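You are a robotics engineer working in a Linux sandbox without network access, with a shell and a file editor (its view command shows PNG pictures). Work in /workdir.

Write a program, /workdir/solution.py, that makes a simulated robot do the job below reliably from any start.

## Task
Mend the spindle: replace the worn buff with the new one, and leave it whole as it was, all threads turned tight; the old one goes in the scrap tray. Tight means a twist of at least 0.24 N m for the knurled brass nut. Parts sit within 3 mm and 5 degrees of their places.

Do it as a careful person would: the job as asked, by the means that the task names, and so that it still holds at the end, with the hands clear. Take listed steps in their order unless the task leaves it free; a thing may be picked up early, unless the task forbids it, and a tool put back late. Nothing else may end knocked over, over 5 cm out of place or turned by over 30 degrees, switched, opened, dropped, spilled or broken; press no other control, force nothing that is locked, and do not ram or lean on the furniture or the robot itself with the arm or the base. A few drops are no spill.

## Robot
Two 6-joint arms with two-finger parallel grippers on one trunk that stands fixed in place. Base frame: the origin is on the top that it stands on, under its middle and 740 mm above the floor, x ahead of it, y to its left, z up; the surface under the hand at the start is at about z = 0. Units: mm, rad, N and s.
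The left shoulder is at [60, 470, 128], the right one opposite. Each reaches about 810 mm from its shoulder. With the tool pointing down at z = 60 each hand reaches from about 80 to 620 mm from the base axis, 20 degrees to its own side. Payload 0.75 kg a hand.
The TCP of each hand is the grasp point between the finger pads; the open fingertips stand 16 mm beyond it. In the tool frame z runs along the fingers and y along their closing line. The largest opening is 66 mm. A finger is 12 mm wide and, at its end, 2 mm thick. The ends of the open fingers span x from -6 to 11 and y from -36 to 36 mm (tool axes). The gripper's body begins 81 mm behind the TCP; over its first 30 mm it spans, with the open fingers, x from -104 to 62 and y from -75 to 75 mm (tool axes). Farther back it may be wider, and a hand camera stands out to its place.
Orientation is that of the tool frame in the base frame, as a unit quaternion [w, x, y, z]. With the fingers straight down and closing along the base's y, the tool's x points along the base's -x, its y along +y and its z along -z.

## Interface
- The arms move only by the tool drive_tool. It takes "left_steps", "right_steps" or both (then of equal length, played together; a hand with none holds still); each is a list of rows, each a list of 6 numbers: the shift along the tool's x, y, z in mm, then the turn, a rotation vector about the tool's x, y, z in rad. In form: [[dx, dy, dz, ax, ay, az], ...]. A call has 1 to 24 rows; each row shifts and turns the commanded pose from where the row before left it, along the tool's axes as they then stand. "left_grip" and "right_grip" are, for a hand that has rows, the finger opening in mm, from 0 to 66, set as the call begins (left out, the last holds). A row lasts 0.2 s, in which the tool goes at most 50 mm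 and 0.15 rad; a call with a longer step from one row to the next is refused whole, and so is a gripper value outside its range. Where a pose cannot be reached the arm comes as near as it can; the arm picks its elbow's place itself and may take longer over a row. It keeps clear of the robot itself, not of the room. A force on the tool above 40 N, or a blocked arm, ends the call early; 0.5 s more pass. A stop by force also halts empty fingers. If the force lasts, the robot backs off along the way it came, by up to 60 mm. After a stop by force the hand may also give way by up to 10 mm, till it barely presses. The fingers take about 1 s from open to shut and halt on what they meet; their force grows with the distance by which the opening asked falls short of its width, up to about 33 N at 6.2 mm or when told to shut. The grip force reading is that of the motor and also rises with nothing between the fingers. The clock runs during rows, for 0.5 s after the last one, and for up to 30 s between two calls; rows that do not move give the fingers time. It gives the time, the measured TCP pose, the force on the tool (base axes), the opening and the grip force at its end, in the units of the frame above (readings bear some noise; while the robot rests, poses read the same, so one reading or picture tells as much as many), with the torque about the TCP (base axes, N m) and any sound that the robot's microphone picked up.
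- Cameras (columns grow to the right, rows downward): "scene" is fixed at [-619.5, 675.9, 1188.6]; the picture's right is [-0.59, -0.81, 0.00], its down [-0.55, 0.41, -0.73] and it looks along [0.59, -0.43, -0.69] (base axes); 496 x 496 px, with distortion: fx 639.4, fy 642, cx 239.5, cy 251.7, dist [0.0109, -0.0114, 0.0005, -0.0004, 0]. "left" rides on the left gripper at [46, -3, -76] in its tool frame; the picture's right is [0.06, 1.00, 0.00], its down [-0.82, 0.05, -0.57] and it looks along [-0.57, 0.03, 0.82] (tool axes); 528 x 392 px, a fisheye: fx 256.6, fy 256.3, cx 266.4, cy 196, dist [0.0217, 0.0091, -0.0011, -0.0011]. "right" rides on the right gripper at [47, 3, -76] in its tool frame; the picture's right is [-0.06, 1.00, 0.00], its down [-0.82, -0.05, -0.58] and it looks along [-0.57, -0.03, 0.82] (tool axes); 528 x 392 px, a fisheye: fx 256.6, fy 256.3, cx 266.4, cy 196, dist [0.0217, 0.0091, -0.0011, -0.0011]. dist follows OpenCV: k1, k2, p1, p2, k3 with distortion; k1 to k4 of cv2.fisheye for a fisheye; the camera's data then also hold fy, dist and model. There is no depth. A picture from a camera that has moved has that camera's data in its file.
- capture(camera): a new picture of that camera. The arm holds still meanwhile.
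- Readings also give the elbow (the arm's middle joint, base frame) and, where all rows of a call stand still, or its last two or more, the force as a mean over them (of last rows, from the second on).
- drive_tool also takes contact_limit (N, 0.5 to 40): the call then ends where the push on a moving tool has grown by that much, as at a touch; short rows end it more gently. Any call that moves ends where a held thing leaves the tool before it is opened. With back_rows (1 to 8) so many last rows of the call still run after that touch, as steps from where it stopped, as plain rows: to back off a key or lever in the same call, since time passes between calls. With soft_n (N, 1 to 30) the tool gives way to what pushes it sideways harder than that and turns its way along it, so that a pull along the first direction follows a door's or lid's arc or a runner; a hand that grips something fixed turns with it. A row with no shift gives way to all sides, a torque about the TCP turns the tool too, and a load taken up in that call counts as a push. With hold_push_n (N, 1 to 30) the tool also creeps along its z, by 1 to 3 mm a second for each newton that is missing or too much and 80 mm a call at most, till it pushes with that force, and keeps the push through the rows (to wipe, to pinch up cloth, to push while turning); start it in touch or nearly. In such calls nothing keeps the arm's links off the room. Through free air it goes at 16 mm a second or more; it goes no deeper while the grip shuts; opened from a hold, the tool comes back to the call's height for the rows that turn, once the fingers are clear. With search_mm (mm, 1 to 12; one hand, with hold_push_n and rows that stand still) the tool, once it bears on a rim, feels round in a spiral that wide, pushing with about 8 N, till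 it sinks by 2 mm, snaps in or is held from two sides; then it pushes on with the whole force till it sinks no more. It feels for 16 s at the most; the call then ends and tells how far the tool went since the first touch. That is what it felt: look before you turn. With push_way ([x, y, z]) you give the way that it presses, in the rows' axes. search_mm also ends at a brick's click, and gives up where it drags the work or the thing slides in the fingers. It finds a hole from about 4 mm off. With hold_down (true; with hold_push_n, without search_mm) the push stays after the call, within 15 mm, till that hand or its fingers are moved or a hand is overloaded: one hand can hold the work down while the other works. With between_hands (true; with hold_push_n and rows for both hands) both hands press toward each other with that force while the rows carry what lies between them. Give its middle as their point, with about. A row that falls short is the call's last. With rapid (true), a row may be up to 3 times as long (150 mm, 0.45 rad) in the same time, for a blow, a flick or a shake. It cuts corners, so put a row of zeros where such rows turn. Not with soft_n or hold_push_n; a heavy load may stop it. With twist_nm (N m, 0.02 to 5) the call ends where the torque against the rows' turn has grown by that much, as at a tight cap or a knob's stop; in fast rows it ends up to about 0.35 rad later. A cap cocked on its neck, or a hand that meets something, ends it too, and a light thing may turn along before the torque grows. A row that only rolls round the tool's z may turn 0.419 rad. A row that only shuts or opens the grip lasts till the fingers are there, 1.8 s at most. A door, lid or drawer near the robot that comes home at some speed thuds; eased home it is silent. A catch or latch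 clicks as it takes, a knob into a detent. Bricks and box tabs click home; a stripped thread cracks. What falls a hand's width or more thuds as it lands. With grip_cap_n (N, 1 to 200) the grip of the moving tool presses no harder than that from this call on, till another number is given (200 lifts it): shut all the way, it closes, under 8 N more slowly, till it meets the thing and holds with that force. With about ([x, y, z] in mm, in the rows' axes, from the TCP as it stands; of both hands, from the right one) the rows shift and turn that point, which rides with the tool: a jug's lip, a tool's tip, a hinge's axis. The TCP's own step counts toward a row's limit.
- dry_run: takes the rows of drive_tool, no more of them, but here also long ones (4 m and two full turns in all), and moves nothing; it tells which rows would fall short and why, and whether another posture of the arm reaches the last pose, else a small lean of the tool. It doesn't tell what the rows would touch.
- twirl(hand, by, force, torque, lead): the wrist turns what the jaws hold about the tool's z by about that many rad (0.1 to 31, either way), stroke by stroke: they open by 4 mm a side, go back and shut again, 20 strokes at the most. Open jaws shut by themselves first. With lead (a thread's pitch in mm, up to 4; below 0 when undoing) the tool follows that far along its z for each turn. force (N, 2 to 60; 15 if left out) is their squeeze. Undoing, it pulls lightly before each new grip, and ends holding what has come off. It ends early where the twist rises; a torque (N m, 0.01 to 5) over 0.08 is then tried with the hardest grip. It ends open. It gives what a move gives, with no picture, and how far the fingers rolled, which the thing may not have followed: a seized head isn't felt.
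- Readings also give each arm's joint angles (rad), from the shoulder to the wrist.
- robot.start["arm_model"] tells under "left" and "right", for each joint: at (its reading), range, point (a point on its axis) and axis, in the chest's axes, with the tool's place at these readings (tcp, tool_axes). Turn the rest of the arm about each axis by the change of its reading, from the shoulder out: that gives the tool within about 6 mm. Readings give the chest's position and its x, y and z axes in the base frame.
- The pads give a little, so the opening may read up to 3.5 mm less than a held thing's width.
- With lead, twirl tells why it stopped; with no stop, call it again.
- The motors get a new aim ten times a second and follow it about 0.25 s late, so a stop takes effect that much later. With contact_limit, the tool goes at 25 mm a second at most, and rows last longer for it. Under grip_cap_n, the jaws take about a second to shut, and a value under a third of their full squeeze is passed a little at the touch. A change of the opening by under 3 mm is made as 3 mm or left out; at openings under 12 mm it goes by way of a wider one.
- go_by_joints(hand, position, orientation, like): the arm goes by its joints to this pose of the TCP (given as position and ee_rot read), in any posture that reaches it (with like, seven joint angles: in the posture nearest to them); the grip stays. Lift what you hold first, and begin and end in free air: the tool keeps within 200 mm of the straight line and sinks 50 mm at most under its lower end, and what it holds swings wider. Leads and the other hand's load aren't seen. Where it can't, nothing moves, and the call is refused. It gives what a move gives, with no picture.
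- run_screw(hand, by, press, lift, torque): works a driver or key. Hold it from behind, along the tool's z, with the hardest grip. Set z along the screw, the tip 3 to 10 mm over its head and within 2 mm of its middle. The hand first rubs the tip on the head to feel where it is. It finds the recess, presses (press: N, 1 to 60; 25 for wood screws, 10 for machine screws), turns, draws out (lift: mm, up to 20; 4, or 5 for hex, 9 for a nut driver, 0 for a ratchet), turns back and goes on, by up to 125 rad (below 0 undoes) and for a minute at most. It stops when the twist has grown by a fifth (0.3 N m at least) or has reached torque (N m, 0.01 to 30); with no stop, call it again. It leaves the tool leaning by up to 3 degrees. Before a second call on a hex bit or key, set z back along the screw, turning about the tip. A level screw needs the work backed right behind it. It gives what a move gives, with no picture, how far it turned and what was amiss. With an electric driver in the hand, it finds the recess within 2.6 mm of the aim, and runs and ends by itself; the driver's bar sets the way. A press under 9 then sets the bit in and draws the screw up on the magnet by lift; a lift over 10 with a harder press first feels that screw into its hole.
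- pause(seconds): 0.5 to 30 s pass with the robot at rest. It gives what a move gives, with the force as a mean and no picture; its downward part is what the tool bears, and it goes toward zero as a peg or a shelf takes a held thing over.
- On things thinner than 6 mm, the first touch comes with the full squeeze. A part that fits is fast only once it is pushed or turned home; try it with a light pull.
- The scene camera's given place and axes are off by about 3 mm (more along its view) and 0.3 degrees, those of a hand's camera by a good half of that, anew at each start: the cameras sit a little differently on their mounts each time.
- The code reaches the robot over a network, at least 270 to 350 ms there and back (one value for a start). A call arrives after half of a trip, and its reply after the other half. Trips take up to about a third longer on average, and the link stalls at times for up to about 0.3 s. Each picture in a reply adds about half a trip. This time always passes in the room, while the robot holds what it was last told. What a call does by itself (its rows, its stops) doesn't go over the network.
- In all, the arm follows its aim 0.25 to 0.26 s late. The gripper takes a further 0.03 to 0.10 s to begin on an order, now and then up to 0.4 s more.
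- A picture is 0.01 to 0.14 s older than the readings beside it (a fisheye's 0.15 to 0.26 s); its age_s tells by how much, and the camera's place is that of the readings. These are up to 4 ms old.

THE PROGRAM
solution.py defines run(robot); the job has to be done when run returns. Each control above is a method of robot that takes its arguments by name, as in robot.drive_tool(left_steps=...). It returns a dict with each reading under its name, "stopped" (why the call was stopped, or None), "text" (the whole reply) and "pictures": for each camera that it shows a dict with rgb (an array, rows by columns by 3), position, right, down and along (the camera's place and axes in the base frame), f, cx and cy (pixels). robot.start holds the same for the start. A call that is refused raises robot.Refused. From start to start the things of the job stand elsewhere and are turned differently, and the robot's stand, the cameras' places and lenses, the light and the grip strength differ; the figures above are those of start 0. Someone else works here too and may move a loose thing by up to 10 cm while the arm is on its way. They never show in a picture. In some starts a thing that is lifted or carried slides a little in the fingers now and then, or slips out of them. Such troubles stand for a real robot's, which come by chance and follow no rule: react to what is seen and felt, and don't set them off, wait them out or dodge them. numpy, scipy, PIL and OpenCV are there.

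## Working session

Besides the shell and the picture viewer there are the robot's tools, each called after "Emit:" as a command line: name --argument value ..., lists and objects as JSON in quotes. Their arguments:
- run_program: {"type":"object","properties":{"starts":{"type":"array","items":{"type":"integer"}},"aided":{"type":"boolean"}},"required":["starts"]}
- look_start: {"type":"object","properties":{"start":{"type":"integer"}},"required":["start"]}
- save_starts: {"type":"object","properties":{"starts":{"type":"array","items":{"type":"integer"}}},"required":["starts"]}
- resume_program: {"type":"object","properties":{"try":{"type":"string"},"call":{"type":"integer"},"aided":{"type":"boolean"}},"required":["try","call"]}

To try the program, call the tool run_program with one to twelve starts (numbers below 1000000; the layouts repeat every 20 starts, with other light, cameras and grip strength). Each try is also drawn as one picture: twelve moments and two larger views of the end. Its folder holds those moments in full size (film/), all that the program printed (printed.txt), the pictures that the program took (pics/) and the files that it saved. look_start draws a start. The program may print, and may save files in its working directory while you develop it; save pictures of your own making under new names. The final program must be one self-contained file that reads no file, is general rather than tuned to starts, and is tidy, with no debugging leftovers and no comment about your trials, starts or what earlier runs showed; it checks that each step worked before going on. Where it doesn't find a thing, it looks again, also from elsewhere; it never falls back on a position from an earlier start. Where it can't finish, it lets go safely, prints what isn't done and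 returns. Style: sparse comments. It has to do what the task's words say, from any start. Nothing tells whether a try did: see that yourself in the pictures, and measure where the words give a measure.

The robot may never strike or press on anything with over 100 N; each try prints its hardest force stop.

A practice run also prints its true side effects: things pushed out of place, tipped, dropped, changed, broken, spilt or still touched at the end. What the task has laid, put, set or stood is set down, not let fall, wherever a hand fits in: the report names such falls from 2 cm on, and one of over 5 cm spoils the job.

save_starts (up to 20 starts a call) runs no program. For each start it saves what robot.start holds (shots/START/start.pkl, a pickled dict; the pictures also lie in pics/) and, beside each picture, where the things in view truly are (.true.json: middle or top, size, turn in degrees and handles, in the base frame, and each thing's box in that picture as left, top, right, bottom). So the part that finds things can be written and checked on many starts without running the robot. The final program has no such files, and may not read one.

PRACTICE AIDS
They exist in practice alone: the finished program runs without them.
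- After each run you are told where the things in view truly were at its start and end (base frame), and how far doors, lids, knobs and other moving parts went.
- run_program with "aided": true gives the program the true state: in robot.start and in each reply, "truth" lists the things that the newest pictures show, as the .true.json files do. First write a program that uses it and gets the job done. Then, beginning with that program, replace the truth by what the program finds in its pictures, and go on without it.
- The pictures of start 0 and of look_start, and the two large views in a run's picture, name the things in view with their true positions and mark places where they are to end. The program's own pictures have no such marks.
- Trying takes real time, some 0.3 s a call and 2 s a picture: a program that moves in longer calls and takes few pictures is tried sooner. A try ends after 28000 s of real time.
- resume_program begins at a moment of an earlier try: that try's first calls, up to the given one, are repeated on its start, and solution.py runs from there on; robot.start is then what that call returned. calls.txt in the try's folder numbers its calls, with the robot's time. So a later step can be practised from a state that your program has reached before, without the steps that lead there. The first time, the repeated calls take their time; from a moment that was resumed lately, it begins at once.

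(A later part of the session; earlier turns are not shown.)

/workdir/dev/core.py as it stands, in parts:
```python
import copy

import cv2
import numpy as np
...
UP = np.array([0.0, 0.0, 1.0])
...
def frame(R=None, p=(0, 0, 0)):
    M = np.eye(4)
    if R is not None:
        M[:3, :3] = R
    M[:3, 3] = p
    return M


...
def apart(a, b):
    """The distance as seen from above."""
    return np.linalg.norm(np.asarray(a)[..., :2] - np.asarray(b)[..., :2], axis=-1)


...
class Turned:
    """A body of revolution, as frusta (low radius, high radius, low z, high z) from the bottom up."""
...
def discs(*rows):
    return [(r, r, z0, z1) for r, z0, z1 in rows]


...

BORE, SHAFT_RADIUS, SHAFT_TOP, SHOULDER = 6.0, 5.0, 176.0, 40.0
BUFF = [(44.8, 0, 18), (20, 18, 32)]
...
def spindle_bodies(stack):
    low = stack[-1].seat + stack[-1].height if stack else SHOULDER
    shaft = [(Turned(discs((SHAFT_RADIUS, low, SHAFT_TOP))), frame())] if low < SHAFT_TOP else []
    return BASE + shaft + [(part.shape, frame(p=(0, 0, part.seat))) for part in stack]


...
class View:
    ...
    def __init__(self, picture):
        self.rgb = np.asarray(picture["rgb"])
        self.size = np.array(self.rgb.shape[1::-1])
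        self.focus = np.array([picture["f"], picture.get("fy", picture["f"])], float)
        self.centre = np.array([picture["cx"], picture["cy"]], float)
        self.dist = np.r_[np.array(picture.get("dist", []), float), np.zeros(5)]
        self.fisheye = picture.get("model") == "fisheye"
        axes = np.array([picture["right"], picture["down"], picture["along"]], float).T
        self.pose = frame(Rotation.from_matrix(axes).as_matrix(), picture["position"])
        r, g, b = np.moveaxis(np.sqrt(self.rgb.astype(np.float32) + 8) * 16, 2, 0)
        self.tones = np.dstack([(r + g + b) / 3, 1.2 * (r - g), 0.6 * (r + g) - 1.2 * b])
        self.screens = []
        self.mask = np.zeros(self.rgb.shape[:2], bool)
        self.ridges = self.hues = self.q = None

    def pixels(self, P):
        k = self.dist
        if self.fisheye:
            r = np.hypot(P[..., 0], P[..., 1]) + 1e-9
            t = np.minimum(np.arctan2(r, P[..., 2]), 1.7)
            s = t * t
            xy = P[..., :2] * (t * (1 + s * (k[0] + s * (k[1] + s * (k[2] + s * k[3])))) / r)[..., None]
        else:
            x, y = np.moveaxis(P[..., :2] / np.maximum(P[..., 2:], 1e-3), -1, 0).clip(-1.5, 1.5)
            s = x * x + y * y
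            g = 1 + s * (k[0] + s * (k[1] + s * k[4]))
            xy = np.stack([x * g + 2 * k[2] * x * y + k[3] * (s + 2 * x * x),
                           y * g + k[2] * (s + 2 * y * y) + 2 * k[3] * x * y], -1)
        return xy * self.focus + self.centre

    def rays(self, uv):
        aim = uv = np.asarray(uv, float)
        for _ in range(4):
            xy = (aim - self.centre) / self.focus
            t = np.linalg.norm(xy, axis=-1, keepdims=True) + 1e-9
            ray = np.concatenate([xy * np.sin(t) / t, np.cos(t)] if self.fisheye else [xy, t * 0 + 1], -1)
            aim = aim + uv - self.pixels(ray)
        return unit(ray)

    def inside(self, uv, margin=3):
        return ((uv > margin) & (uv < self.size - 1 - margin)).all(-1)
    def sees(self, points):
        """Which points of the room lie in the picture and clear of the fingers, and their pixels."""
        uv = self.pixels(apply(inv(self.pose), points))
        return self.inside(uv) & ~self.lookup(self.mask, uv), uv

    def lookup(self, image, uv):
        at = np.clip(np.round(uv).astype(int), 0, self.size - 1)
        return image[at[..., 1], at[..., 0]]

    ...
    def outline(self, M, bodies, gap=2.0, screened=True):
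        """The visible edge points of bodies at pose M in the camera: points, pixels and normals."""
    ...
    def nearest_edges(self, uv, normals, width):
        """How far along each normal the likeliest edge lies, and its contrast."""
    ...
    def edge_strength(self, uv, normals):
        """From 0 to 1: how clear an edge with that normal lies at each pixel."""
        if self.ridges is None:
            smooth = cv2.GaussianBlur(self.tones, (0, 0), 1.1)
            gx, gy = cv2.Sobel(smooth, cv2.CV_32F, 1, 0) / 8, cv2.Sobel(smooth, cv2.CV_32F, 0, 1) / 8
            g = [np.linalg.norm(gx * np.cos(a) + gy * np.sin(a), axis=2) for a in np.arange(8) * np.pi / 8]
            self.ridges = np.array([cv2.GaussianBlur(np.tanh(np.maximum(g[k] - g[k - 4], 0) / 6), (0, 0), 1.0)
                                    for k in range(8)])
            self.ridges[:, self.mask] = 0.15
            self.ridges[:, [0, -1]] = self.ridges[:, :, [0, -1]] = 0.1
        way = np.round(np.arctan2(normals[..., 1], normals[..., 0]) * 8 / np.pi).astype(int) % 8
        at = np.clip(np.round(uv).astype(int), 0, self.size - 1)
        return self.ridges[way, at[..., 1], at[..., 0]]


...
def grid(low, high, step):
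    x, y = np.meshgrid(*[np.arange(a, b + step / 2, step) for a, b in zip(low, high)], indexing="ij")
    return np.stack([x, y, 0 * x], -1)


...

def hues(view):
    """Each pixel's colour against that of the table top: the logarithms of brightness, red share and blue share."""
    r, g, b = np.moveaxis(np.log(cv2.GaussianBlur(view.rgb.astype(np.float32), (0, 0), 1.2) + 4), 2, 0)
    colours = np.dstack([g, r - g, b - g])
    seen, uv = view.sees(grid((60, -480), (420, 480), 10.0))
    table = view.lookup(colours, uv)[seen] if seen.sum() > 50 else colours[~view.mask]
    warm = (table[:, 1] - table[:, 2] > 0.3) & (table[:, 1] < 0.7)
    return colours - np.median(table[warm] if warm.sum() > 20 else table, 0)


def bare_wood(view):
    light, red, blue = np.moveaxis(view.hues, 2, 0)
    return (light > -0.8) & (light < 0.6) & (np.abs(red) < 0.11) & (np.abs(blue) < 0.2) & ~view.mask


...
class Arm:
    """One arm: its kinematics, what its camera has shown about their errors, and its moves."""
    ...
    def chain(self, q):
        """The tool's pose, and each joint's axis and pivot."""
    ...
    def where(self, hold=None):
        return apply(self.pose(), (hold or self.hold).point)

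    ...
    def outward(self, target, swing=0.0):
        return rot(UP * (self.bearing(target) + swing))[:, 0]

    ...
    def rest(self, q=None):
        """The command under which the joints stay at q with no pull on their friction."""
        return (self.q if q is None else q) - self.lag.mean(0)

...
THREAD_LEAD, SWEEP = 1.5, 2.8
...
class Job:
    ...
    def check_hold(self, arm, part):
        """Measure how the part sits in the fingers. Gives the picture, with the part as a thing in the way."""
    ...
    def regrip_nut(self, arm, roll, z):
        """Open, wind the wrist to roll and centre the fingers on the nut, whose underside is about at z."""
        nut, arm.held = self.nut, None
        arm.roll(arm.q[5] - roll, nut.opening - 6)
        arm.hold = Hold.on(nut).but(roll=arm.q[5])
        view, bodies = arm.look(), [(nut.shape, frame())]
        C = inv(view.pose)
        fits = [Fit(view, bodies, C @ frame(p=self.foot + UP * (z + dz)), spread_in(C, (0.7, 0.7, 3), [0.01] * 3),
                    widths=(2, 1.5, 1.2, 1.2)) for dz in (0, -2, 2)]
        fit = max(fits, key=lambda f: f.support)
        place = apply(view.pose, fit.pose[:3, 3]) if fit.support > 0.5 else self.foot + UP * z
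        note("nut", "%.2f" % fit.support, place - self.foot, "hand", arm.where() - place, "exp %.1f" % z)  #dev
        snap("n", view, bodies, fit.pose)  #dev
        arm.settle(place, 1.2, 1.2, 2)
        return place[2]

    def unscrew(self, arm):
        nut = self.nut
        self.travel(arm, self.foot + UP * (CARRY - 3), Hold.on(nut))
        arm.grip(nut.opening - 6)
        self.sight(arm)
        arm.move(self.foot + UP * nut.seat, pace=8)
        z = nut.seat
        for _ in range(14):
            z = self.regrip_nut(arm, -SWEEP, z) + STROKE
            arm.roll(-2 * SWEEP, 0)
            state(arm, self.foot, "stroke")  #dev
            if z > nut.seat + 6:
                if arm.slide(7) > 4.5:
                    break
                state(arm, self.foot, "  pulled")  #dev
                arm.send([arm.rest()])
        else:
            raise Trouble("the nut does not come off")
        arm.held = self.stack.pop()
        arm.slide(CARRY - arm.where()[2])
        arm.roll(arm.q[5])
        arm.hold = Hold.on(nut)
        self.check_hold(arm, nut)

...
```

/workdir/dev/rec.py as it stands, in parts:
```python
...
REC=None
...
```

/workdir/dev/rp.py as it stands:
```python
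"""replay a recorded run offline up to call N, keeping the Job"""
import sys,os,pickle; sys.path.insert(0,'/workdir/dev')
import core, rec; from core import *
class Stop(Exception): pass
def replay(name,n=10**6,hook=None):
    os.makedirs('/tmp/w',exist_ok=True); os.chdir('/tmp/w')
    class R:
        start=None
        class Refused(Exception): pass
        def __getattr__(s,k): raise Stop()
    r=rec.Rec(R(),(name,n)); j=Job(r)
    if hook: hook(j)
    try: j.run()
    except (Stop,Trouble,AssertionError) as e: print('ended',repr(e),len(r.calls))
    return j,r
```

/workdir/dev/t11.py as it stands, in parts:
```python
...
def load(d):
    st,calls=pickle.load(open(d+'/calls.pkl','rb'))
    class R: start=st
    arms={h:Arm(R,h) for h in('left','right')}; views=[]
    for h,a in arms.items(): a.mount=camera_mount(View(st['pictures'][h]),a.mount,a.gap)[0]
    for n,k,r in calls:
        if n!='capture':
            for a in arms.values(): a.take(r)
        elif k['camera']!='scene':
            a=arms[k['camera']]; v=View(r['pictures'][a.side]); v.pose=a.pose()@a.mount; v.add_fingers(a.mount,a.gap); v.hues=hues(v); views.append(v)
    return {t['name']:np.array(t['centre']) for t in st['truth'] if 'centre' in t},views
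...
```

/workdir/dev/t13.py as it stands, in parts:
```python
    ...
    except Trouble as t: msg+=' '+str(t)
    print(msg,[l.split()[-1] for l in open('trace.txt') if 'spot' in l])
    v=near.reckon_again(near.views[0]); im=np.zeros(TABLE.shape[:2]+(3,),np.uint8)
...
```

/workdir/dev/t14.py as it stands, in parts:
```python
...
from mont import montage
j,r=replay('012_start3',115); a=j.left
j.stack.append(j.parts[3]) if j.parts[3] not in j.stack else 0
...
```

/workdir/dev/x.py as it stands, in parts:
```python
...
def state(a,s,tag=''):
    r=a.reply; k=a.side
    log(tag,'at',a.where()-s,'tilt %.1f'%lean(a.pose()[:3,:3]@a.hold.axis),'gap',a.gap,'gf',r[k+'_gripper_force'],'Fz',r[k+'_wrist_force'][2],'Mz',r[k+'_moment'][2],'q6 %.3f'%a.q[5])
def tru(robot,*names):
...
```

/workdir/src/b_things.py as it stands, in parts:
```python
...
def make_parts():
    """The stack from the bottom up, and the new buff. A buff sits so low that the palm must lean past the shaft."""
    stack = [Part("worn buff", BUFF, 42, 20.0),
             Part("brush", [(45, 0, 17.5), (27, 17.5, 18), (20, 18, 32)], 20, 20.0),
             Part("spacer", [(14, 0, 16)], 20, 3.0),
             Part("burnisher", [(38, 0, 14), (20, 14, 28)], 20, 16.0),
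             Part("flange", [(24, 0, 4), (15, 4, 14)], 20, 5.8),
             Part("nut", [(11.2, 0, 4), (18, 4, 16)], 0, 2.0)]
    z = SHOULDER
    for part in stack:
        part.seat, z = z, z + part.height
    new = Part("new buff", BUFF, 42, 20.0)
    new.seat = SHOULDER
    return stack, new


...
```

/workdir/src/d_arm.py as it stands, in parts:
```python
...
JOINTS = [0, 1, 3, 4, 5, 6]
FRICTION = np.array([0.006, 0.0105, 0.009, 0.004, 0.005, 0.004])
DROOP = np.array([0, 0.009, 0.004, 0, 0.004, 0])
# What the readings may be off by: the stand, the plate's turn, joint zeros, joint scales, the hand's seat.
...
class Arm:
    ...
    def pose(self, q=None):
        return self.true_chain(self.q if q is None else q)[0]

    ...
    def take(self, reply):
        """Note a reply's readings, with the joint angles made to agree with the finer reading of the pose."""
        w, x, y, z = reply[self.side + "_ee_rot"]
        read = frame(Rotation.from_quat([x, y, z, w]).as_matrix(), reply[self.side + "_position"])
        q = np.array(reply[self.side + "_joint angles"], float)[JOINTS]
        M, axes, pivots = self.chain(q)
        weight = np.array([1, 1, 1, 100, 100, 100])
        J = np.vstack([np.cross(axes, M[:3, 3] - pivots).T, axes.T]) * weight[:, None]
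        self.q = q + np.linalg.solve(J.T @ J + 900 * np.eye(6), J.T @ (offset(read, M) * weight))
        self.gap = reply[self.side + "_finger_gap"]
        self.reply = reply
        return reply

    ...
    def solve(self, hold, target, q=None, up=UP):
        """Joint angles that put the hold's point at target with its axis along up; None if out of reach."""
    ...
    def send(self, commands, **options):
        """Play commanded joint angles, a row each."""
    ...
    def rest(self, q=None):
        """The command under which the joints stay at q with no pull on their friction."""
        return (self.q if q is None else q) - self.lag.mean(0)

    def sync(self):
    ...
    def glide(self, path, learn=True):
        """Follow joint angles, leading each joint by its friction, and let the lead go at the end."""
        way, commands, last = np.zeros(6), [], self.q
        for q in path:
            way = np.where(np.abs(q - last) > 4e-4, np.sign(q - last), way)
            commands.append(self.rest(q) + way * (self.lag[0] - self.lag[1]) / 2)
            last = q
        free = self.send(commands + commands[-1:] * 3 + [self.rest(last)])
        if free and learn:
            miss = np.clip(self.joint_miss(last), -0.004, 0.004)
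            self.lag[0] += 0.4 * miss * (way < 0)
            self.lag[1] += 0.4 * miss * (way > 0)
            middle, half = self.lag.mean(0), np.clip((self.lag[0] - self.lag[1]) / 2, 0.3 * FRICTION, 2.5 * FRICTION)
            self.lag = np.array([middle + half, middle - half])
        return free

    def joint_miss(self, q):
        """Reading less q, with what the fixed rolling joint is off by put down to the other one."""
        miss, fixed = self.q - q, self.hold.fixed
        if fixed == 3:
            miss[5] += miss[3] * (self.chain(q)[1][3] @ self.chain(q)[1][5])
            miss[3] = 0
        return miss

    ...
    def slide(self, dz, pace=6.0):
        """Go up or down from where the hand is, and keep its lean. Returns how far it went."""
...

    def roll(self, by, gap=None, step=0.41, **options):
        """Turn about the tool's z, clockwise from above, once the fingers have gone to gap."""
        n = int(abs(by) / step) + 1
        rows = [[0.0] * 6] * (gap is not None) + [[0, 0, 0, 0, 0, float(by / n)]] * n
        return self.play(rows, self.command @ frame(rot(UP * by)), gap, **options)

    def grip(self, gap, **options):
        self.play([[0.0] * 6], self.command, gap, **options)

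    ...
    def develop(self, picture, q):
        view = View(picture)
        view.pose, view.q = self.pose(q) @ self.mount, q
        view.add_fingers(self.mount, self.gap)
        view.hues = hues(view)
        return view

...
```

View /workdir/view/a.png

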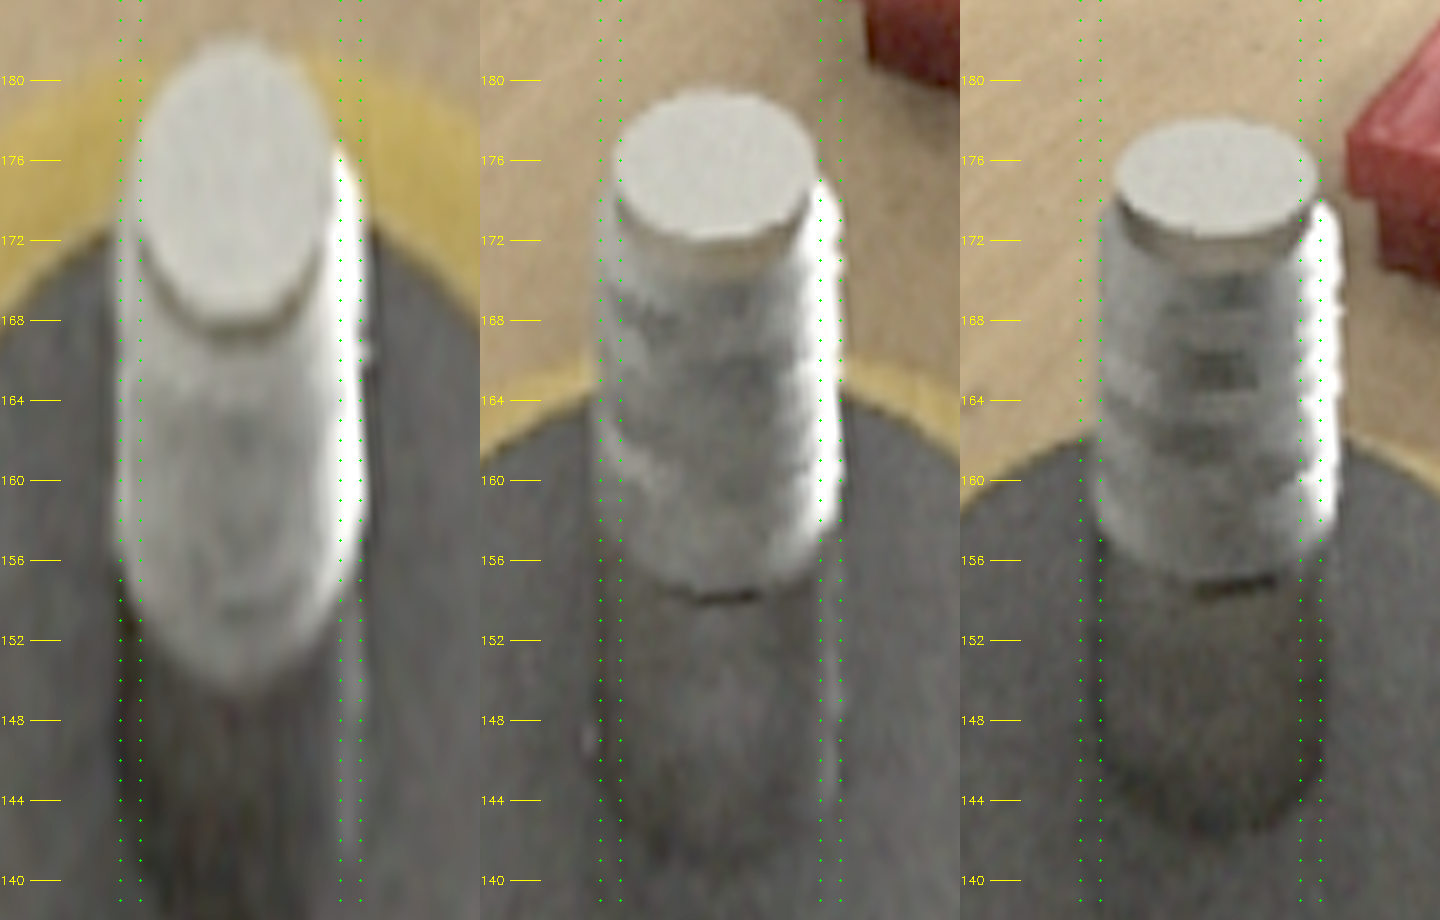

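```bash
cd /workdir/dev && for d in ../runs/012_*; do cp core.py $d/core.py; done; cat > t15.py <<'E'
from rp import *
import core
D=[]
g0=Arm.glide
def glide(self,path,learn=True):
    q0=self.q.copy(); lag=self.lag.copy(); way=np.zeros(6); last=self.q
    for q in path:
        way=np.where(np.abs(q-last)>4e-4,np.sign(q-last),way); last=q
    cmd=self.rest(last); lead=cmd+way*(lag[0]-lag[1])/2
    ok=g0(self,path,learn)
    M,ax,pv=self.chain(self.q)
    h=lambda p:apart(p,self.shoulder)*np.sign((p-self.shoulder)@self.outward(M[:3,3]))
    if ok and learn: D.append((name,self.side,len(rec.REC.calls),way,1e3*(self.q-lead),1e3*(self.q-last),h(pv[2]),h(pv[4]),h(M[:3,3]),np.abs(last-q0)*1e3,self.held is not None))
    return ok
Arm.glide=glide
for name in ('012_start3','012_start6','012_start17'):
    replay(name)
np.set_printoptions(precision=0)
for d in D:
    if d[2]<62: print(d[0][4:],d[1][0],d[2],''.join('-0+'[int(w)+1] for w in d[3]),'q-lead',d[4],'miss',d[5],'h %d %d %d'%d[6:9],'mv',d[9][[1,2,4]].round(),'H'*d[10])
E
python3 t15.py | cut -c1-170
```

```text
ended Trouble('the burnisher does not come off') 115
ended Slipped('the nut slipped out of the fingers') 97
ended Trouble('the nut does not come off') 113
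start3 l 2 +-+0-- q-lead [-7. 17.  1. -1.  6.  1.] miss [-1. -2.  6. -1. -3. -3.] h -44 239 239 mv [357. 376.  36.] 
start3 l 4 -+-+++ q-lead [ 6.  3. 14. -3. -2.  1.] miss [ 0.  4.  1.  1. -1.  5.] h -42 241 241 mv [2. 6. 3.] 
start3 l 6 ----+- q-lead [ 7. 13. 12.  1. -2. -1.] miss [ 1. -6. -1. -3. -1. -4.] h -45 237 239 mv [4. 1. 1.] 
start3 r 9 +--0-+ q-lead [-4. 11. 18. -3.  4. -8.] miss [ 2. -8.  5. -3. -5. -4.] h -46 237 239 mv [7. 9. 6.] 
start3 r 11 -+-+++ q-lead [ 8.  7. 13. -4. -5. -0.] miss [ 2.  8. -2.  0. -4.  6.] h -41 242 242 mv [8. 5. 5.] 
start3 r 13 --+0+- q-lead [ 4. 14.  3.  1. -1. -3.] miss [-3. -4.  8.  1.  2. -7.] h -45 239 238 mv [8. 2. 4.] 
start3 l 15 ++-+-0 q-lead [-4.  4. 16.  0.  3.  0.] miss [ 2.  4.  3.  4. -5.  1.] h -30 266 300 mv [ 44. 149. 359.] 
start3 l 17 +++--+ q-lead [-2.  3. -1. -6.  7.  5.] miss [ 3.  1.  2. -9.  1.  7.] h -54 215 329 mv [  78.  666. 1029.] 
start3 l 19 -+-++- q-lead [ 5.  1. 21. -3.  2.  3.] miss [-2. -1.  7. -1.  3.  2.] h 2 300 367 mv [188. 534. 604.] 
start3 l 21 -++0-0 q-lead [ 1. -6.  5. -1.  5. -2.] miss [-5. -7.  7. -1. -2. -2.] h -88 180 181 mv [295. 642.   6.] 
start3 l 24 +++0-+ q-lead [-6.  1.  0.  1.  0. -3.] miss [-1.  1.  1.  1. -6. -0.] h -66 179 181 mv [ 74.  72. 145.] 
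start3 l 26 +++0-0 q-lead [-6.  1.  1. -0.  2. -0.] miss [-1.  0.  2. -1. -3.  0.] h -49 180 180 mv [57. 34. 87.] 
start3 l 28 0--0+0 q-lead [ 2. 11. 17. -1. -2.  2.] miss [ 3. -6.  1. -1. -2.  2.] h -72 179 181 mv [ 73.  49. 122.] H
start3 l 30 0--0+0 q-lead [-2. 10. 22. -2. -1.  2.] miss [-1. -5.  5. -2.  0.  2.] h -125 173 178 mv [177. 454. 619.] H
start3 l 31 +++0-0 q-lead [-6.  5.  0.  0.  3. -4.] miss [-1.  5. -0.  0. -0. -3.] h 49 290 293 mv [582. 112. 694.] H
start3 l 36 0---+0 q-lead [-3. 21. 15. -2. -0.  4.] miss [-3.  7. -3. -5.  0.  5.] h 28 287 293 mv [ 92.  76. 173.] 
start3 l 38 ---++- q-lead [ 1. 13. 21. -2.  0. -2.] miss [-3. -3.  5.  1.  1. -4.] h -14 285 291 mv [140. 363. 499.] 
start3 l 39 +++--+ q-lead [-2.  4.  9. -1.  3. -1.] miss [ 4.  2.  9. -2.  0.  1.] h 121 420 418 mv [453. 467.  45.] 
start3 l 42 -+++-- q-lead [ 6.  7.  3.  1. -1. -2.] miss [ 3.  4.  1.  3. -4. -3.] h 122 421 421 mv [ 1. 68. 80.] 
start3 l 45 -0--+0 q-lead [ 6.  9. 15.  1. -0. -4.] miss [ 2. -0. -3.  0.  1. -3.] h 122 421 419 mv [ 0.  5. 13.] 
start3 l 49 +-+-+0 q-lead [-5. 18.  1.  1.  2. -1.] miss [-1.  4. -1. -0.  3.  0.] h 123 422 418 mv [3. 1. 8.] 
start3 l 50 +-++-- q-lead [-6. 19.  1. -2. -1.  2.] miss [-1.  4. -0. -0. -3.  2.] h 123 422 419 mv [4. 1. 3.] 
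start3 l 54 +--++0 q-lead [-7. 20. 19.  1. -6. -4.] miss [-2.  2.  2.  3. -5. -3.] h 123 422 419 mv [2. 4. 6.] 
start3 l 55 +---++ q-lead [-7. 20. 18.  0. -6. -2.] miss [-1.  2. -0. -1. -3.  0.] h 123 421 419 mv [2. 2. 5.] 
start3 l 59 +-00+0 q-lead [-7. 21. 11. -0. -5. -0.] miss [-1.  2.  1. -0. -1.  1.] h 122 421 418 mv [3. 0. 3.] 
start3 l 60 +--0+- q-lead [-6. 23. 17. -3. -0.  1.] miss [ 0.  3. -1. -3.  4.  1.] h 122 421 418 mv [2. 1. 1.] 
start6 l 2 +-+0-- q-lead [-4. 14.  4. -2.  5. -1.] miss [ 2. -6.  9. -2. -4. -5.] h -45 238 239 mv [604. 709. 127.] 
start6 l 4 -+-+++ q-lead [ 4.  3. 11. -5.  2.  1.] miss [-2.  5. -2. -1.  3.  5.] h -42 241 240 mv [6. 9. 4.] 
start6 l 6 --++-- q-lead [ 9. 10.  8. -1.  5.  4.] miss [ 4. -8. 11.  4. -3.  1.] h -46 237 238 mv [5. 2. 3.] 
start6 r 9 +-+0-- q-lead [-3.  8.  7. -0.  4.  5.] miss [  3. -12.  12.  -0.  -5.   1.] h -47 236 237 mv [649. 775. 144.] 
start6 r 11 -+-0+- q-lead [ 2.  5. 13. -2. -5. -2.] miss [-4.  6.  0. -2. -4. -7.] h -41 242 242 mv [12. 12.  5.] 
start6 r 13 --0+++ q-lead [ 7. 11. 12. -3. -7. -3.] miss [ 3. -7.  7.  1. -4.  1.] h -46 237 238 mv [6. 0. 4.] 
start6 l 15 ++---0 q-lead [-8.  1. 21.  1.  2. -2.] miss [-3.  1.  8. -3. -5. -2.] h 39 337 367 mv [281.  88. 350.] 
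start6 l 17 -+++-- q-lead [ 3.  4. -2. -1.  8.  0.] miss [-4.  3. -0.  2.  4. -3.] h 21 287 398 mv [  62.  665. 1043.] 
start6 l 19 ++--++ q-lead [-1.  8. 17. -1.  2.  3.] miss [ 5.  6.  3. -4.  2.  5.] h 74 373 437 mv [171. 564. 644.] 
start6 l 21 -+-++- q-lead [ 7.  5. 20. -6. -2.  4.] miss [ 2.  2.  5. -3. -3.  1.] h 194 492 489 mv [440. 660. 561.] 
start6 l 24 --+--0 q-lead [ 4. 25. -2.  3. 10.  0.] miss [-2.  8. -0.  1.  4. -1.] h 193 493 488 mv [11. 94. 92.] 
start6 l 27 --++-0 q-lead [ 4. 36. -1. -3.  1. -2.] miss [-1. 18.  0.  1. -6. -3.] h 193 493 489 mv [19. 18.  7.] 
start6 l 28 +---++ q-lead [-6. 36. 11.  4.  1. -3.] miss [-1. 16. -6.  1.  1. -3.] h 193 493 488 mv [18.  0.  6.] 
start6 l 32 ----+0 q-lead [ 4. 29. 14.  2. -3. -4.] miss [-0.  8. -1. -0. -4. -4.] h 191 491 488 mv [14.  5.  4.] 
start6 l 33 0-+0++ q-lead [-1. 26. 12. -0. -8. -4.] miss [-1.  4. 13.  0. -6. -2.] h 190 490 485 mv [8. 1. 4.] 
start6 l 37 +---+0 q-lead [-5. 32. 12.  1. -1. -4.] miss [ 0.  7. -2. -2.  2. -4.] h 191 491 487 mv [7. 5. 4.] 
start6 l 38 0-++-+ q-lead [-0. 32.  1. -2.  8.  1.] miss [0. 6. 1. 2. 2. 4.] h 191 490 486 mv [7. 3. 2.] 
start6 l 42 +--++0 q-lead [-6. 32. 16. -2. -2. -4.] miss [-1.  5.  2.  1.  0. -5.] h 191 490 487 mv [5. 4. 3.] 
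start6 l 43 +---0+ q-lead [-6. 32. 13. -1.  1.  2.] miss [-0.  3. -1. -3. -1.  3.] h 190 490 487 mv [5. 2. 0.] 
start6 l 47 0--0+0 q-lead [-2. 33. 17. -1. -7.  0.] miss [-1.  3.  3. -0. -5. -1.] h 190 490 488 mv [ 2.  6. 10.] 
start6 l 48 +--0++ q-lead [-6. 29. 18.  1. -9.  0.] miss [ 0. -2.  3.  2. -5.  0.] h 189 489 487 mv [3. 3. 5.] 
start6 l 54 000+00 q-lead [-1. 19.  5. -1.  4.  2.] miss [-1.  1. -3.  1.  3. -0.] h 193 493 487 mv [0. 0. 0.] 
start6 l 60 +-+--0 q-lead [-6. 31.  6. -3.  4. -3.] miss [-0.  0.  5. -3. -3. -5.] h 190 489 487 mv [28. 46. 42.] 
start6 l 61 00-+++ q-lead [-1. 17. 15. -2. -2.  2.] miss [-1. -0. -1.  1.  3.  2.] h 190 489 487 mv [0. 5. 3.] 
start17 l 2 +--+-- q-lead [-6. 16.  9. -5.  5.  6.] miss [ 0. -3. -4. -1. -4.  2.] h -44 238 240 mv [9. 5. 5.] 
start17 l 4 -++++- q-lead [18.  6.  3. -7. -0.  6.] miss [12.  7.  8. -3.  1.  1.] h -41 243 240 mv [3. 4. 4.] 
start17 l 6 ---+-- q-lead [ 2. 10. 11. -1.  2. -1.] miss [-5. -8. -1.  4. -6. -6.] h -46 236 239 mv [7. 8. 1.] 
start17 r 9 +-+0-- q-lead [-10.  10.  10.   1.   1.   1.] miss [ -4. -10.  15.   1.  -8.  -3.] h -46 237 238 mv [512. 579.  84.] 
start17 r 11 -+--++ q-lead [ 5.  6.  7.  1. -1. -2.] miss [-1.  8. -6. -3. -0.  2.] h -41 242 242 mv [10. 15.  8.] 
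start17 r 13 --++0- q-lead [-1.  7. 12. -0. -3. -6.] miss [ -7. -11.  15.   4.  -6.  -8.] h -47 236 237 mv [8. 6. 0.] 
start17 l 15 ++-++0 q-lead [ 3. 10. 13. -5.  2.  7.] miss [ 9. 10.  1. -1.  2.  7.] h 132 425 459 mv [592. 484. 274.] 
start17 l 17 +++--+ q-lead [-7. 13. -4.  7.  3. -6.] miss [-3. 11. -0.  3. -2. -2.] h 98 371 485 mv [ 133.  768. 1082.] 
start17 l 19 -+-++- q-lead [ 8.  5. 20. -2.  0.  9.] miss [ 2.  2.  8.  3. -0.  5.] h 156 456 524 mv [207. 665. 706.] 
start17 l 21 +++0-0 q-lead [-3.  3.  0. -3.  2.  4.] miss [ 2. -1.  4. -3. -2.  3.] h -96 170 242 mv [ 856. 1347.  506.] 
start17 l 24 -+++-0 q-lead [ 14.  -2.   3. -10.   6.  13.] miss [ 8. -6.  5. -6.  2. 12.] h -70 170 240 mv [ 95.  77. 174.] 
start17 l 26 -+++-- q-lead [ 14.  -0.  -3. -19.   9.  21.] miss [  6.  -2.  -2. -14.   4.  16.] h -48 173 244 mv [ 76.  27. 105.] 
start17 l 28 ---++- q-lead [ 14.  14.  14. -14.  -5.  20.] miss [ 4. -3.  0. -8. -6. 13.] h -72 172 245 mv [ 79.  50. 132.] H
start17 l 30 ---++- q-lead [ 7. 15. 11. -5.  5.  8.] miss [-4. -1. -3.  4.  6. -1.] h -128 171 243 mv [192. 451. 645.] H
start17 l 31 +++0-0 q-lead [-8.  8.  2. -3. 12. -3.] miss [-3.  7.  3. -2.  5. -5.] h 132 384 453 mv [876. 272. 606.] H
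start17 l 36 0--0+- q-lead [ 1. 31. 14.  5. -5. -1.] miss [-1. 16.  2.  7. -5. -9.] h 124 387 458 mv [ 76.  63. 145.] 
start17 l 38 0---++ q-lead [ 1. 28. 14.  2. -0.  0.] miss [-1. 11.  1. -2.  1.  4.] h 86 386 457 mv [143. 337. 468.] 
start17 l 39 --+-+- q-lead [13. 11.  3.  3.  0.  5.] miss [ 3. -8.  3. -1.  1. -2.] h -46 237 238 mv [431.  66. 725.] 
start17 r 40 ++---+ q-lead [-5. -1. 24.  1.  6. -1.] miss [ 3. -1. 13. -2. -1.  2.] h 37 335 374 mv [280.  98. 388.] 
start17 r 42 -+++-- q-lead [ 0.  3.  0. -1. 11. -4.] miss [-4.  3.  2.  2.  4. -5.] h 16 282 401 mv [  74.  677. 1053.] 
start17 r 44 ++--++ q-lead [-5.  9. 14.  0.  1. -2.] miss [ 2.  8.  1. -2.  2.  0.] h 69 368 443 mv [170. 563. 639.] 
start17 r 46 -+-++0 q-lead [ 0.  5. 19. -2.  4. -1.] miss [-2.  2.  5.  1.  5.  0.] h 189 487 493 mv [433. 641. 549.] 
start17 r 49 +-+--0 q-lead [-5. 31.  4. -1.  4.  0.] miss [ 1. 15.  5. -2. -5.  1.] h 189 489 494 mv [14. 80. 72.] 
start17 r 52 ---++0 q-lead [ 7. 30. 10.  2.  4.  5.] miss [ 6. 12. -5.  4.  3.  6.] h 189 489 493 mv [13.  5. 12.] 
start17 r 53 --+--- q-lead [ 8. 31.  5. -0. -3.  4.] miss [  5.  11.   4.  -1. -10.   4.] h 188 488 494 mv [12.  5.  3.] 
start17 r 57 0-+++0 q-lead [-0. 35.  2. -3. -4. -0.] miss [ 0. 14. -0. -1. -7.  0.] h 188 488 494 mv [16.  1.  5.] 
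start17 r 58 0-0++- q-lead [ 0. 37.  8. -2. -2.  2.] miss [ 1. 14.  0. -0. -3.  1.] h 188 488 494 mv [14.  0.  7.] 
```

```bash
cd /workdir
cat > dev/freeze.py <<'E'
# freeze.py RUN N : replay with the run's own code, pickle the job's state after call N
import sys,os; run,n=sys.argv[1],int(sys.argv[2])
sys.path[:0]=[f'/workdir/runs/{run}','/workdir/dev']
import core, rec, pickle
from rp import Stop
sys.path.insert(0,f'/workdir/runs/{run}')
os.makedirs('/tmp/w',exist_ok=True); os.chdir('/tmp/w')
class R:
    start=None
    class Refused(Exception): pass
    def __getattr__(s,k): raise Stop()
plan=open(f'/workdir/runs/{run}/plan.txt').read() if os.path.exists(f'/workdir/runs/{run}/plan.txt') else '(None,0,None)'
base,n0,fn=eval(plan)
r=rec.Rec(R(),(run,n),n0)
try:
    if base:
        j=rec.thaw(base,n0,r); rec.JOB=j; rec.entry(j,fn,f'/workdir/runs/{run}')
    else: j=core.Job(r); j.run()
except Stop: pass
except Exception as e: print('ended',repr(e))
rec.freeze(j,f'/workdir/runs/{run}/state_{n}.pkl'); print('frozen at',r.count(),core.__file__)
E
cat > dev/rec.py <<'E'
"""dev-only recorder: wraps the robot, logs calls, saves fit overlays and states"""
import pickle, numpy as np, cv2, os, time, shutil, io
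np.set_printoptions(suppress=True,precision=2,linewidth=220)
class Rec:
    def __init__(s,robot,replay=None,first=0):
        s.old=[]; s.first=first
        s._r=robot; s.start=robot.start
        if replay:
            s.start,old=pickle.load(open(f'/workdir/runs/{replay[0]}/calls.pkl','rb')); s.old=old[:replay[1]-first]
        s.Refused=robot.Refused; s.calls=[]; s.f=open('trace.txt','w'); s.truth=s.start.get('truth'); s.clock=0
        global REC; REC=s
    def count(s): return s.first+len(s.calls)
    def __getattr__(s,name):
        def f(**k):
            try:
                if len(s.calls)<len(s.old):
                    n,_,r=s.old[len(s.calls)]
                    assert n==name,('replay differs',len(s.calls),n,name)
                    if isinstance(r,str): raise s.Refused(r)
                else: r=getattr(s._r,name)(**k)
            except s.Refused as e:
                s.calls.append((name,k,e)); log('REFUSED',name,e); raise
            s.calls.append((name,k,r))
            if r.get('truth') and name=='capture':
                s.truth=r['truth']
                with open('truth.txt','a') as g: print(s.count(),'; '.join('%s %s t%s'%(t['name'].split()[-1] if 'worn' not in t['name'] else 'worn',[int(c) for c in t['centre']],t['tilt']) for t in s.truth if 'centre' in t),file=g)
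            s.clock=r.get('clock',s.clock)
            extra=[l for l in r['text'].split('\n') if not l.startswith(('left_','right_','chest','clock','taken','stops so far','left joints allow','right joints allow','stopped in'))]
            if r.get('stopped') or extra: log('  #',name,str(r.get('stopped'))[:90],str(extra)[:250])
            return r
        return f
    def save(s):
        s.f.flush(); pickle.dump((s.start,[(n,k,r if isinstance(r,dict) else str(r)) for n,k,r in s.calls]),open('calls.pkl','wb'))
REC=None; JOB=None
def log(*a):
    print(f'[{REC.count()} {REC.clock:.0f}s]',*a,file=REC.f); REC.f.flush()
def overlay(view,bodies,M,sc=2,crop=True,col=None):
    P,uv,n=view.outline(M,bodies)
    im=cv2.resize(view.rgb[...,::-1],None,fx=sc,fy=sc,interpolation=cv2.INTER_CUBIC)
    if len(uv):
        miss,c=view.nearest_edges(uv,n,1.2)
        for p,ok in zip(uv,(np.abs(miss)<.9)&(c>4)):
            cv2.circle(im,tuple(int(v) for v in np.round((p+.5)*sc-.5)),1,(0,255,0) if ok else (255,0,255),-1)
        if crop:
            lo=np.maximum((uv.min(0)-25)*sc,0).astype(int); hi=((uv.max(0)+25)*sc).astype(int); im=im[lo[1]:hi[1],lo[0]:hi[0]]
    return im
def shot(tag,view,bodies,M,**k):
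    os.makedirs('ov',exist_ok=True); cv2.imwrite(f'ov/{REC.count():04d}_{tag}.jpg',overlay(view,bodies,M,**k))
note=log
def snap(tag,view,bodies,M):
    if len(REC.calls)>=len(REC.old): shot(tag,view,bodies,M)
def state(a,s,tag=''):
    import core
    r=a.reply; k=a.side; M=a.pose(); o=a.outward(a.where()); B=np.array([o,np.cross(core.UP,o),core.UP])
    log(tag,B@(a.where()-s),'tilt',np.degrees(B@M[:3,:3]@a.hold.axis)[:2].round(1),'gap',r[k+'_finger_gap'],'F',(B@r.get(k+'_mean force',r[k+'_wrist_force'])).round(0),'M',B@r[k+'_moment'],'q6 %.2f'%a.q[5])
class P(pickle.Pickler):
    def persistent_id(s,o):
        return 'robot' if isinstance(o,Rec) else None
    def reducer_override(s,o):
        if type(o).__name__=='View':
            return object.__new__,(type(o),),{k:v for k,v in vars(o).items() if k not in ('tones','ridges','hues')}
        return NotImplemented
def freeze(job,path):
    with open(path,'wb') as f: P(f).dump(job)
def thaw(run,n,robot):
    class U(pickle.Unpickler):
        def persistent_load(s,i): return robot
    return U(open(f'/workdir/runs/{run}/state_{n}.pkl','rb')).load()
def mark(job,*a):
    log('==',*a)
    if len(REC.calls)>=len(REC.old): freeze(job,f'state_{REC.count()}.pkl')
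def entry(job,fn,d='/workdir/dev'):
    if fn:
        g={}; exec(compile(open(d+'/exp.py').read(),'exp.py','exec'),g); g[fn](job)
    else: job.finish()
def guarded(robot,base,n,fn):
    import traceback, core
    for f in ('core.py','exp.py'): shutil.copy('/workdir/dev/'+f,f)
    open('plan.txt','w').write(repr((base,n,fn)))
    robot=Rec(robot,None,n)
    try:
        if base: job=thaw(base,n,robot); entry(job,fn)
        else: core.run(robot)
        log('END')
        if base: freeze(job,f'state_{robot.count()}.pkl')
    except Exception as e:
        log('FAILED',repr(e),[(f.name,f.lineno) for f in traceback.extract_tb(e.__traceback__)][1:]); print('FAILED',repr(e))
        try: robot.capture(camera='scene')
        except Exception: pass
    finally: robot.save()
E
cat > dev/build.py <<'E'
import glob,sys,re,os
code=''.join(open(f).read() for f in sorted(glob.glob('/workdir/src/*.py')))
open('/workdir/dev/core.py','w').write(code+'\nfrom rec import note, snap, state, mark\n')
if 'final' in sys.argv:
    open('/workdir/solution.py','w').write(''.join(l for l in code.splitlines(True) if not l.rstrip().endswith('#dev')))
else:
    a=sys.argv[1:]
    if a and not os.path.exists(f'/workdir/runs/{a[0]}/state_{a[1]}.pkl'): os.system(f'python3 /workdir/dev/freeze.py {a[0]} {a[1]}')
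    open('/workdir/solution.py','w').write(f'''import sys; sys.path.insert(0,'/workdir/dev')
import rec
def run(robot):
    rec.guarded(robot,{a[0] if a else None!r},{int(a[1]) if a else 0},{a[2] if a[2:] else None!r})
''')
E
sed -i 's/^import core, rec; from core import \*/import core, rec; from core import */' dev/rp.py
python3 - <<'E'
p='src/c_vision.py'; s=open(p).read()
s=s.replace('''        r, g, b = np.moveaxis(np.sqrt(self.rgb.astype(np.float32) + 8) * 16, 2, 0)
        self.tones = np.dstack([(r + g + b) / 3, 1.2 * (r - g), 0.6 * (r + g) - 1.2 * b])
''','').replace('''        self.ridges = self.hues = self.q = None
''','''        self.q = None

    @cached_property
    def tones(self):
        r, g, b = np.moveaxis(np.sqrt(self.rgb.astype(np.float32) + 8) * 16, 2, 0)
        return np.dstack([(r + g + b) / 3, 1.2 * (r - g), 0.6 * (r + g) - 1.2 * b])

    @cached_property
    def ridges(self):
        smooth = cv2.GaussianBlur(self.tones, (0, 0), 1.1)
        gx, gy = cv2.Sobel(smooth, cv2.CV_32F, 1, 0) / 8, cv2.Sobel(smooth, cv2.CV_32F, 0, 1) / 8
        g = [np.linalg.norm(gx * np.cos(a) + gy * np.sin(a), axis=2) for a in np.arange(8) * np.pi / 8]
        ridges = np.array([cv2.GaussianBlur(np.tanh(np.maximum(g[k] - g[k - 4], 0) / 6), (0, 0), 1.0) for k in range(8)])
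        ridges[:, self.mask] = 0.15
        ridges[:, [0, -1]] = ridges[:, :, [0, -1]] = 0.1
        return ridges

    @cached_property
    def hues(self):
        """Each pixel's colour against that of the table top: logarithms of brightness, red share and blue share."""
        r, g, b = np.moveaxis(np.log(cv2.GaussianBlur(self.rgb.astype(np.float32), (0, 0), 1.2) + 4), 2, 0)
        colours = np.dstack([g, r - g, b - g])
        seen, uv = self.sees(grid((60, -480), (420, 480), 10.0))
        table = self.lookup(colours, uv)[seen] if seen.sum() > 50 else colours[~self.mask]
        warm = (table[:, 1] - table[:, 2] > 0.3) & (table[:, 1] < 0.7)
        return colours - np.median(table[warm] if warm.sum() > 20 else table, 0)
''')
a=s.index("        if self.ridges is None:"); b=s.index("        way = np.round(np.arctan2(normals"); s=s[:a]+s[b:]
a=s.index("def hues(view):"); b=s.index("def bare_wood"); s=s[:a]+s[b:]
open(p,'w').write(s)
p='src/a_base.py'; s=open(p).read(); s=s.replace("import copy\n","import copy\nfrom functools import cached_property\n"); open(p,'w').write(s)
p='src/b_things.py'; s=open(p).read()
s=s.replace('''BORE, SHAFT_RADIUS, SHAFT_TOP, SHOULDER = 6.0, 5.0, 176.0, 40.0''','''BORE, SHAFT_TOP, SHOULDER = 6.0, 176.0, 40.0''')
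s=s.replace('''    shaft = [(Turned(discs((SHAFT_RADIUS, low, SHAFT_TOP))), frame())] if low < SHAFT_TOP else []''','''    shaft = [(Turned(discs((6, low, SHAFT_TOP - 2), (5, SHAFT_TOP - 2, SHAFT_TOP))), frame())] if low < SHAFT_TOP - 2 else []''')
open(p,'w').write(s)
p='src/d_arm.py'; s=open(p).read()
s=s.replace("        view.hues = hues(view)\n","")
s=s.replace('''FRICTION = np.array([0.006, 0.0105, 0.009, 0.004, 0.005, 0.004])
DROOP = np.array([0, 0.009, 0.004, 0, 0.004, 0])''','''FRICTION = np.array([0.0055, 0.0067, 0.0075, 0.003, 0.004, 0.003])
DROOP = np.array([0, 0.0103, 0.0085, 0, 0.001, 0])''')
s=s.replace('''        return (self.q if q is None else q) - self.lag.mean(0)
''','''        q = self.q if q is None else q
        return q - self.lag.mean(0) * self.load(q)

    def load(self, q):
        """The shoulder's droop and friction grow with the arm's reach."""
        return np.array([1, max(apart(self.chain(q)[2][4], self.shoulder), 120) / 300, 1, 1, 1, 1])
''')
s=s.replace('''            commands.append(self.rest(q) + way * (self.lag[0] - self.lag[1]) / 2)
            last = q
''','''            commands.append(self.rest(q) + way * self.load(q) * (self.lag[0] - self.lag[1]) / 2)
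            last = q
        gain = 0.7 if len(path) < 4 else 0.35
''')
s=s.replace('''            miss = np.clip(self.joint_miss(last), -0.004, 0.004)
            self.lag[0] += 0.4 * miss * (way < 0)
            self.lag[1] += 0.4 * miss * (way > 0)
''','''            miss = np.clip(self.joint_miss(last) / self.load(last), -0.006, 0.006)
            self.lag += gain * miss * np.array([way < 0, way > 0])
''')
s=s.replace('''    def roll(self, by,''','''    def wound(self):
        """How far the wrist has rolled clockwise from its middle."""
        M, axes, _ = self.chain(self.q)
        return self.q[5] * np.sign(axes[5] @ M[:3, 2])

    def roll(self, by,''')
open(p,'w').write(s)
p='src/e_job.py'; s=open(p).read()
s=s.replace("arm.roll(arm.q[5] - roll, nut.opening - 6)","arm.roll(roll - arm.wound(), nut.opening - 6)").replace("self.regrip_nut(arm, -SWEEP, z)","self.regrip_nut(arm, SWEEP, z)").replace("arm.roll(arm.q[5])","arm.roll(-arm.wound())")
open(p,'w').write(s)
E
cat > dev/exp.py <<'E'
from core import *
from rec import note, state, snap, mark
def fresh(a):
    a.lag=np.array([DROOP+FRICTION,DROOP-FRICTION])
def lift1(j):
    a=j.left; p=j.parts[3]; fresh(a); s=j.foot+UP*p.seat
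    state(a,s,'open')
    a.grip(0,grip_cap_n=10); state(a,s,'cap10'); note(a.reply['left_gripper_force'])
    j.check_hold(a,p)
    for k in range(8):
        a.slide(4,4); state(a,s,'up')
    j.check_hold(a,p)
E
python3 dev/build.py 012_start3 112 lift1; cat solution.py
```

```text
frozen at 112 /workdir/runs/012_start3/core.py
import sys; sys.path.insert(0,'/workdir/dev')
import rec
def run(robot):
    rec.guarded(robot,'012_start3',112,'lift1')
```

Emit:
resume_program --try "012_start3" --call 112 --aided true

```text
start 3: the program ran to its end; ended at 256 s after 11 calls; force stops 0; side effects: wp felt is still touched; picture: runs/013_start3/film.png
truly, at the start (base frame, mm): buff middle [171.0, 326.0, 16.0], turned -114.0 degrees; round horsehair brush middle [260.0, 100.0, 88.0], turned -90.0 degrees; spindle spacer middle [260.0, 100.0, 112.0], turned -90.0 degrees; felt burnisher middle [260.0, 100.0, 134.0], turned -90.0 degrees; clamping flange middle [260.0, 100.0, 155.0], turned -90.0 degrees; knurled brass nut middle [260.0, 100.0, 170.0], turned -90.0 degrees; worn buff middle [260.0, 100.0, 56.0], turned -90.0 degrees; scrap tray top [270.0, -230.0, 4.0], turned -90.0 degrees; leaflet middle [452.0, 461.0, 133.0], turned -105.0 degrees; scrap tray middle [270.0, -230.0, 18.0], turned -90.0 degrees
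truly, at the end (base frame, mm): buff middle [130.0, 184.0, 16.0], turned -141.0 degrees; round horsehair brush middle [260.0, 100.0, 88.0], turned -90.0 degrees; spindle spacer middle [260.0, 100.0, 112.0], turned -90.0 degrees; felt burnisher middle [260.0, 100.0, 140.0], turned -83.0 degrees; clamping flange middle [252.0, 250.0, 7.0], turned -71.0 degrees; knurled brass nut middle [114.0, 61.0, 8.0], turned 164.0 degrees; worn buff middle [260.0, 100.0, 56.0], turned -90.0 degrees; scrap tray top [270.0, -230.0, 4.0], turned -90.0 degrees; scrap tray middle [270.0, -230.0, 18.0], turned -90.0 degrees; leaflet middle [452.0, 461.0, 133.0], turned -105.0 degrees
```

```bash
cd /workdir && cut -c1-170 runs/013_start3/trace.txt; tail -2 runs/013_start3/truth.txt | cut -c1-500
```

```text
[112 0s] open [-0.94  0.29 -0.27] tilt [0.3 0.2] gap 62.3 F [-1.  0. -1.] M [-0.03  0.07 -0.03] q6 0.00
[113 238s] cap10 [-0.99 -0.62 -0.07] tilt [0.4 0.3] gap 34.8 F [-1. -0. -0.] M [0.01 0.02 0.  ] q6 0.00
[113 238s] 7.8
[114 238s] held burnisher 0.49/237 [-2.13  0.23  6.47] [-0.35 -1.09  0.13] gap 34.8
[115 240s] up [-1.42 -0.49  0.74] tilt [0.6 0.3] gap 34.5 F [ 1.  1. -1.] M [0.07 0.   0.01] q6 0.01
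[116 242s] up [-1.26 -0.66  2.53] tilt [0.8 0.4] gap 34.5 F [ 2. -0. -0.] M [-0.06 -0.04  0.01] q6 0.01
[117 244s] up [-1.42 -0.64  2.93] tilt [0.9 0.5] gap 34.3 F [ 3. -1. -3.] M [ 0.2  -0.04  0.06] q6 0.00
[118 247s] up [-1.66 -0.81  3.64] tilt [1.2 0.6] gap 34.3 F [ 2. -0. -1.] M [-0.05 -0.03 -0.01] q6 0.00
[119 249s] up [-1.74 -0.82  3.94] tilt [1.3 0.6] gap 34.3 F [ 3. -0. -3.] M [-0.13 -0.   -0.01] q6 0.01
[120 251s] up [-1.94 -0.69  4.95] tilt [1.6 0.6] gap 34.3 F [ 1. -0. -2.] M [-0.13 -0.   -0.02] q6 0.01
[121 253s] up [-1.98 -0.77  5.36] tilt [1.6 0.6] gap 34.3 F [ 3. -1. -8.] M [-0.02 -0.17  0.01] q6 0.01
[122 255s] up [-2.18 -0.61  5.95] tilt [1.7 0.7] gap 34.3 F [ 2. -1. -1.] M [ 0.12 -0.03  0.02] q6 0.01
[123 255s] held burnisher 0.53/234 [-2.83  0.25  6.74] [-0.21  0.13  0.08] gap 34.3
[123 255s] END
114 buff [130, 184, 16] t0; brush [260, 100, 88] t0; spacer [260, 100, 112] t0; burnisher [260, 100, 134] t0; flange [252, 250, 7] t0; nut [114, 61, 8] t0; worn [260, 100, 56] t0; tray [270, -230, 18] t0; leaflet [452, 461, 133] t0
123 buff [130, 184, 16] t0; brush [260, 100, 88] t0; spacer [260, 100, 112] t0; burnisher [260, 100, 140] t0; flange [252, 250, 7] t0; nut [114, 61, 8] t0; worn [260, 100, 56] t0; tray [270, -230, 18] t0; leaflet [452, 461, 133] t0
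```

```bash
cd /workdir && sed -i 's/Part("burnisher", \[(38, 0, 14), (20, 14, 28)\]/Part("burnisher", [(38, 0, 14), (18, 14, 28)]/' src/b_things.py && cat >> dev/exp.py <<'E'
def reshape(j):
    st,new=make_parts()
    for p,q in zip(j.parts,st+[new]):
        for k in ('shape','radius','width','height','opening','tips','pitch'): setattr(p,k,getattr(q,k))
def steps(a,s,zs,tag='up'):
    for z in zs:
        q=a.solve(a.hold,s+UP*z,a.q); way=np.sign(a.solve(a.hold,s+UP*(z+(1 if zs[-1]>zs[0] else -1)),q)-q)*[0,1,1,0,1,0]
        ok=a.send([a.rest(q)+way*a.load(q)*(a.lag[0]-a.lag[1])/2]); state(a,s,tag+' %d'%z)
        if not ok: break
def lift2(j):
    reshape(j); a=j.left; p=j.parts[3]; fresh(a); s=j.foot+UP*p.seat
    a.grip(0,grip_cap_n=10); state(a,s,'cap10'); note(a.reply['left_gripper_force'])
    j.check_hold(a,p)
    steps(a,s,range(3,72,4))
    j.check_hold(a,p)
E
python3 dev/build.py 012_start3 112 lift2
```

```text
(no output)
```

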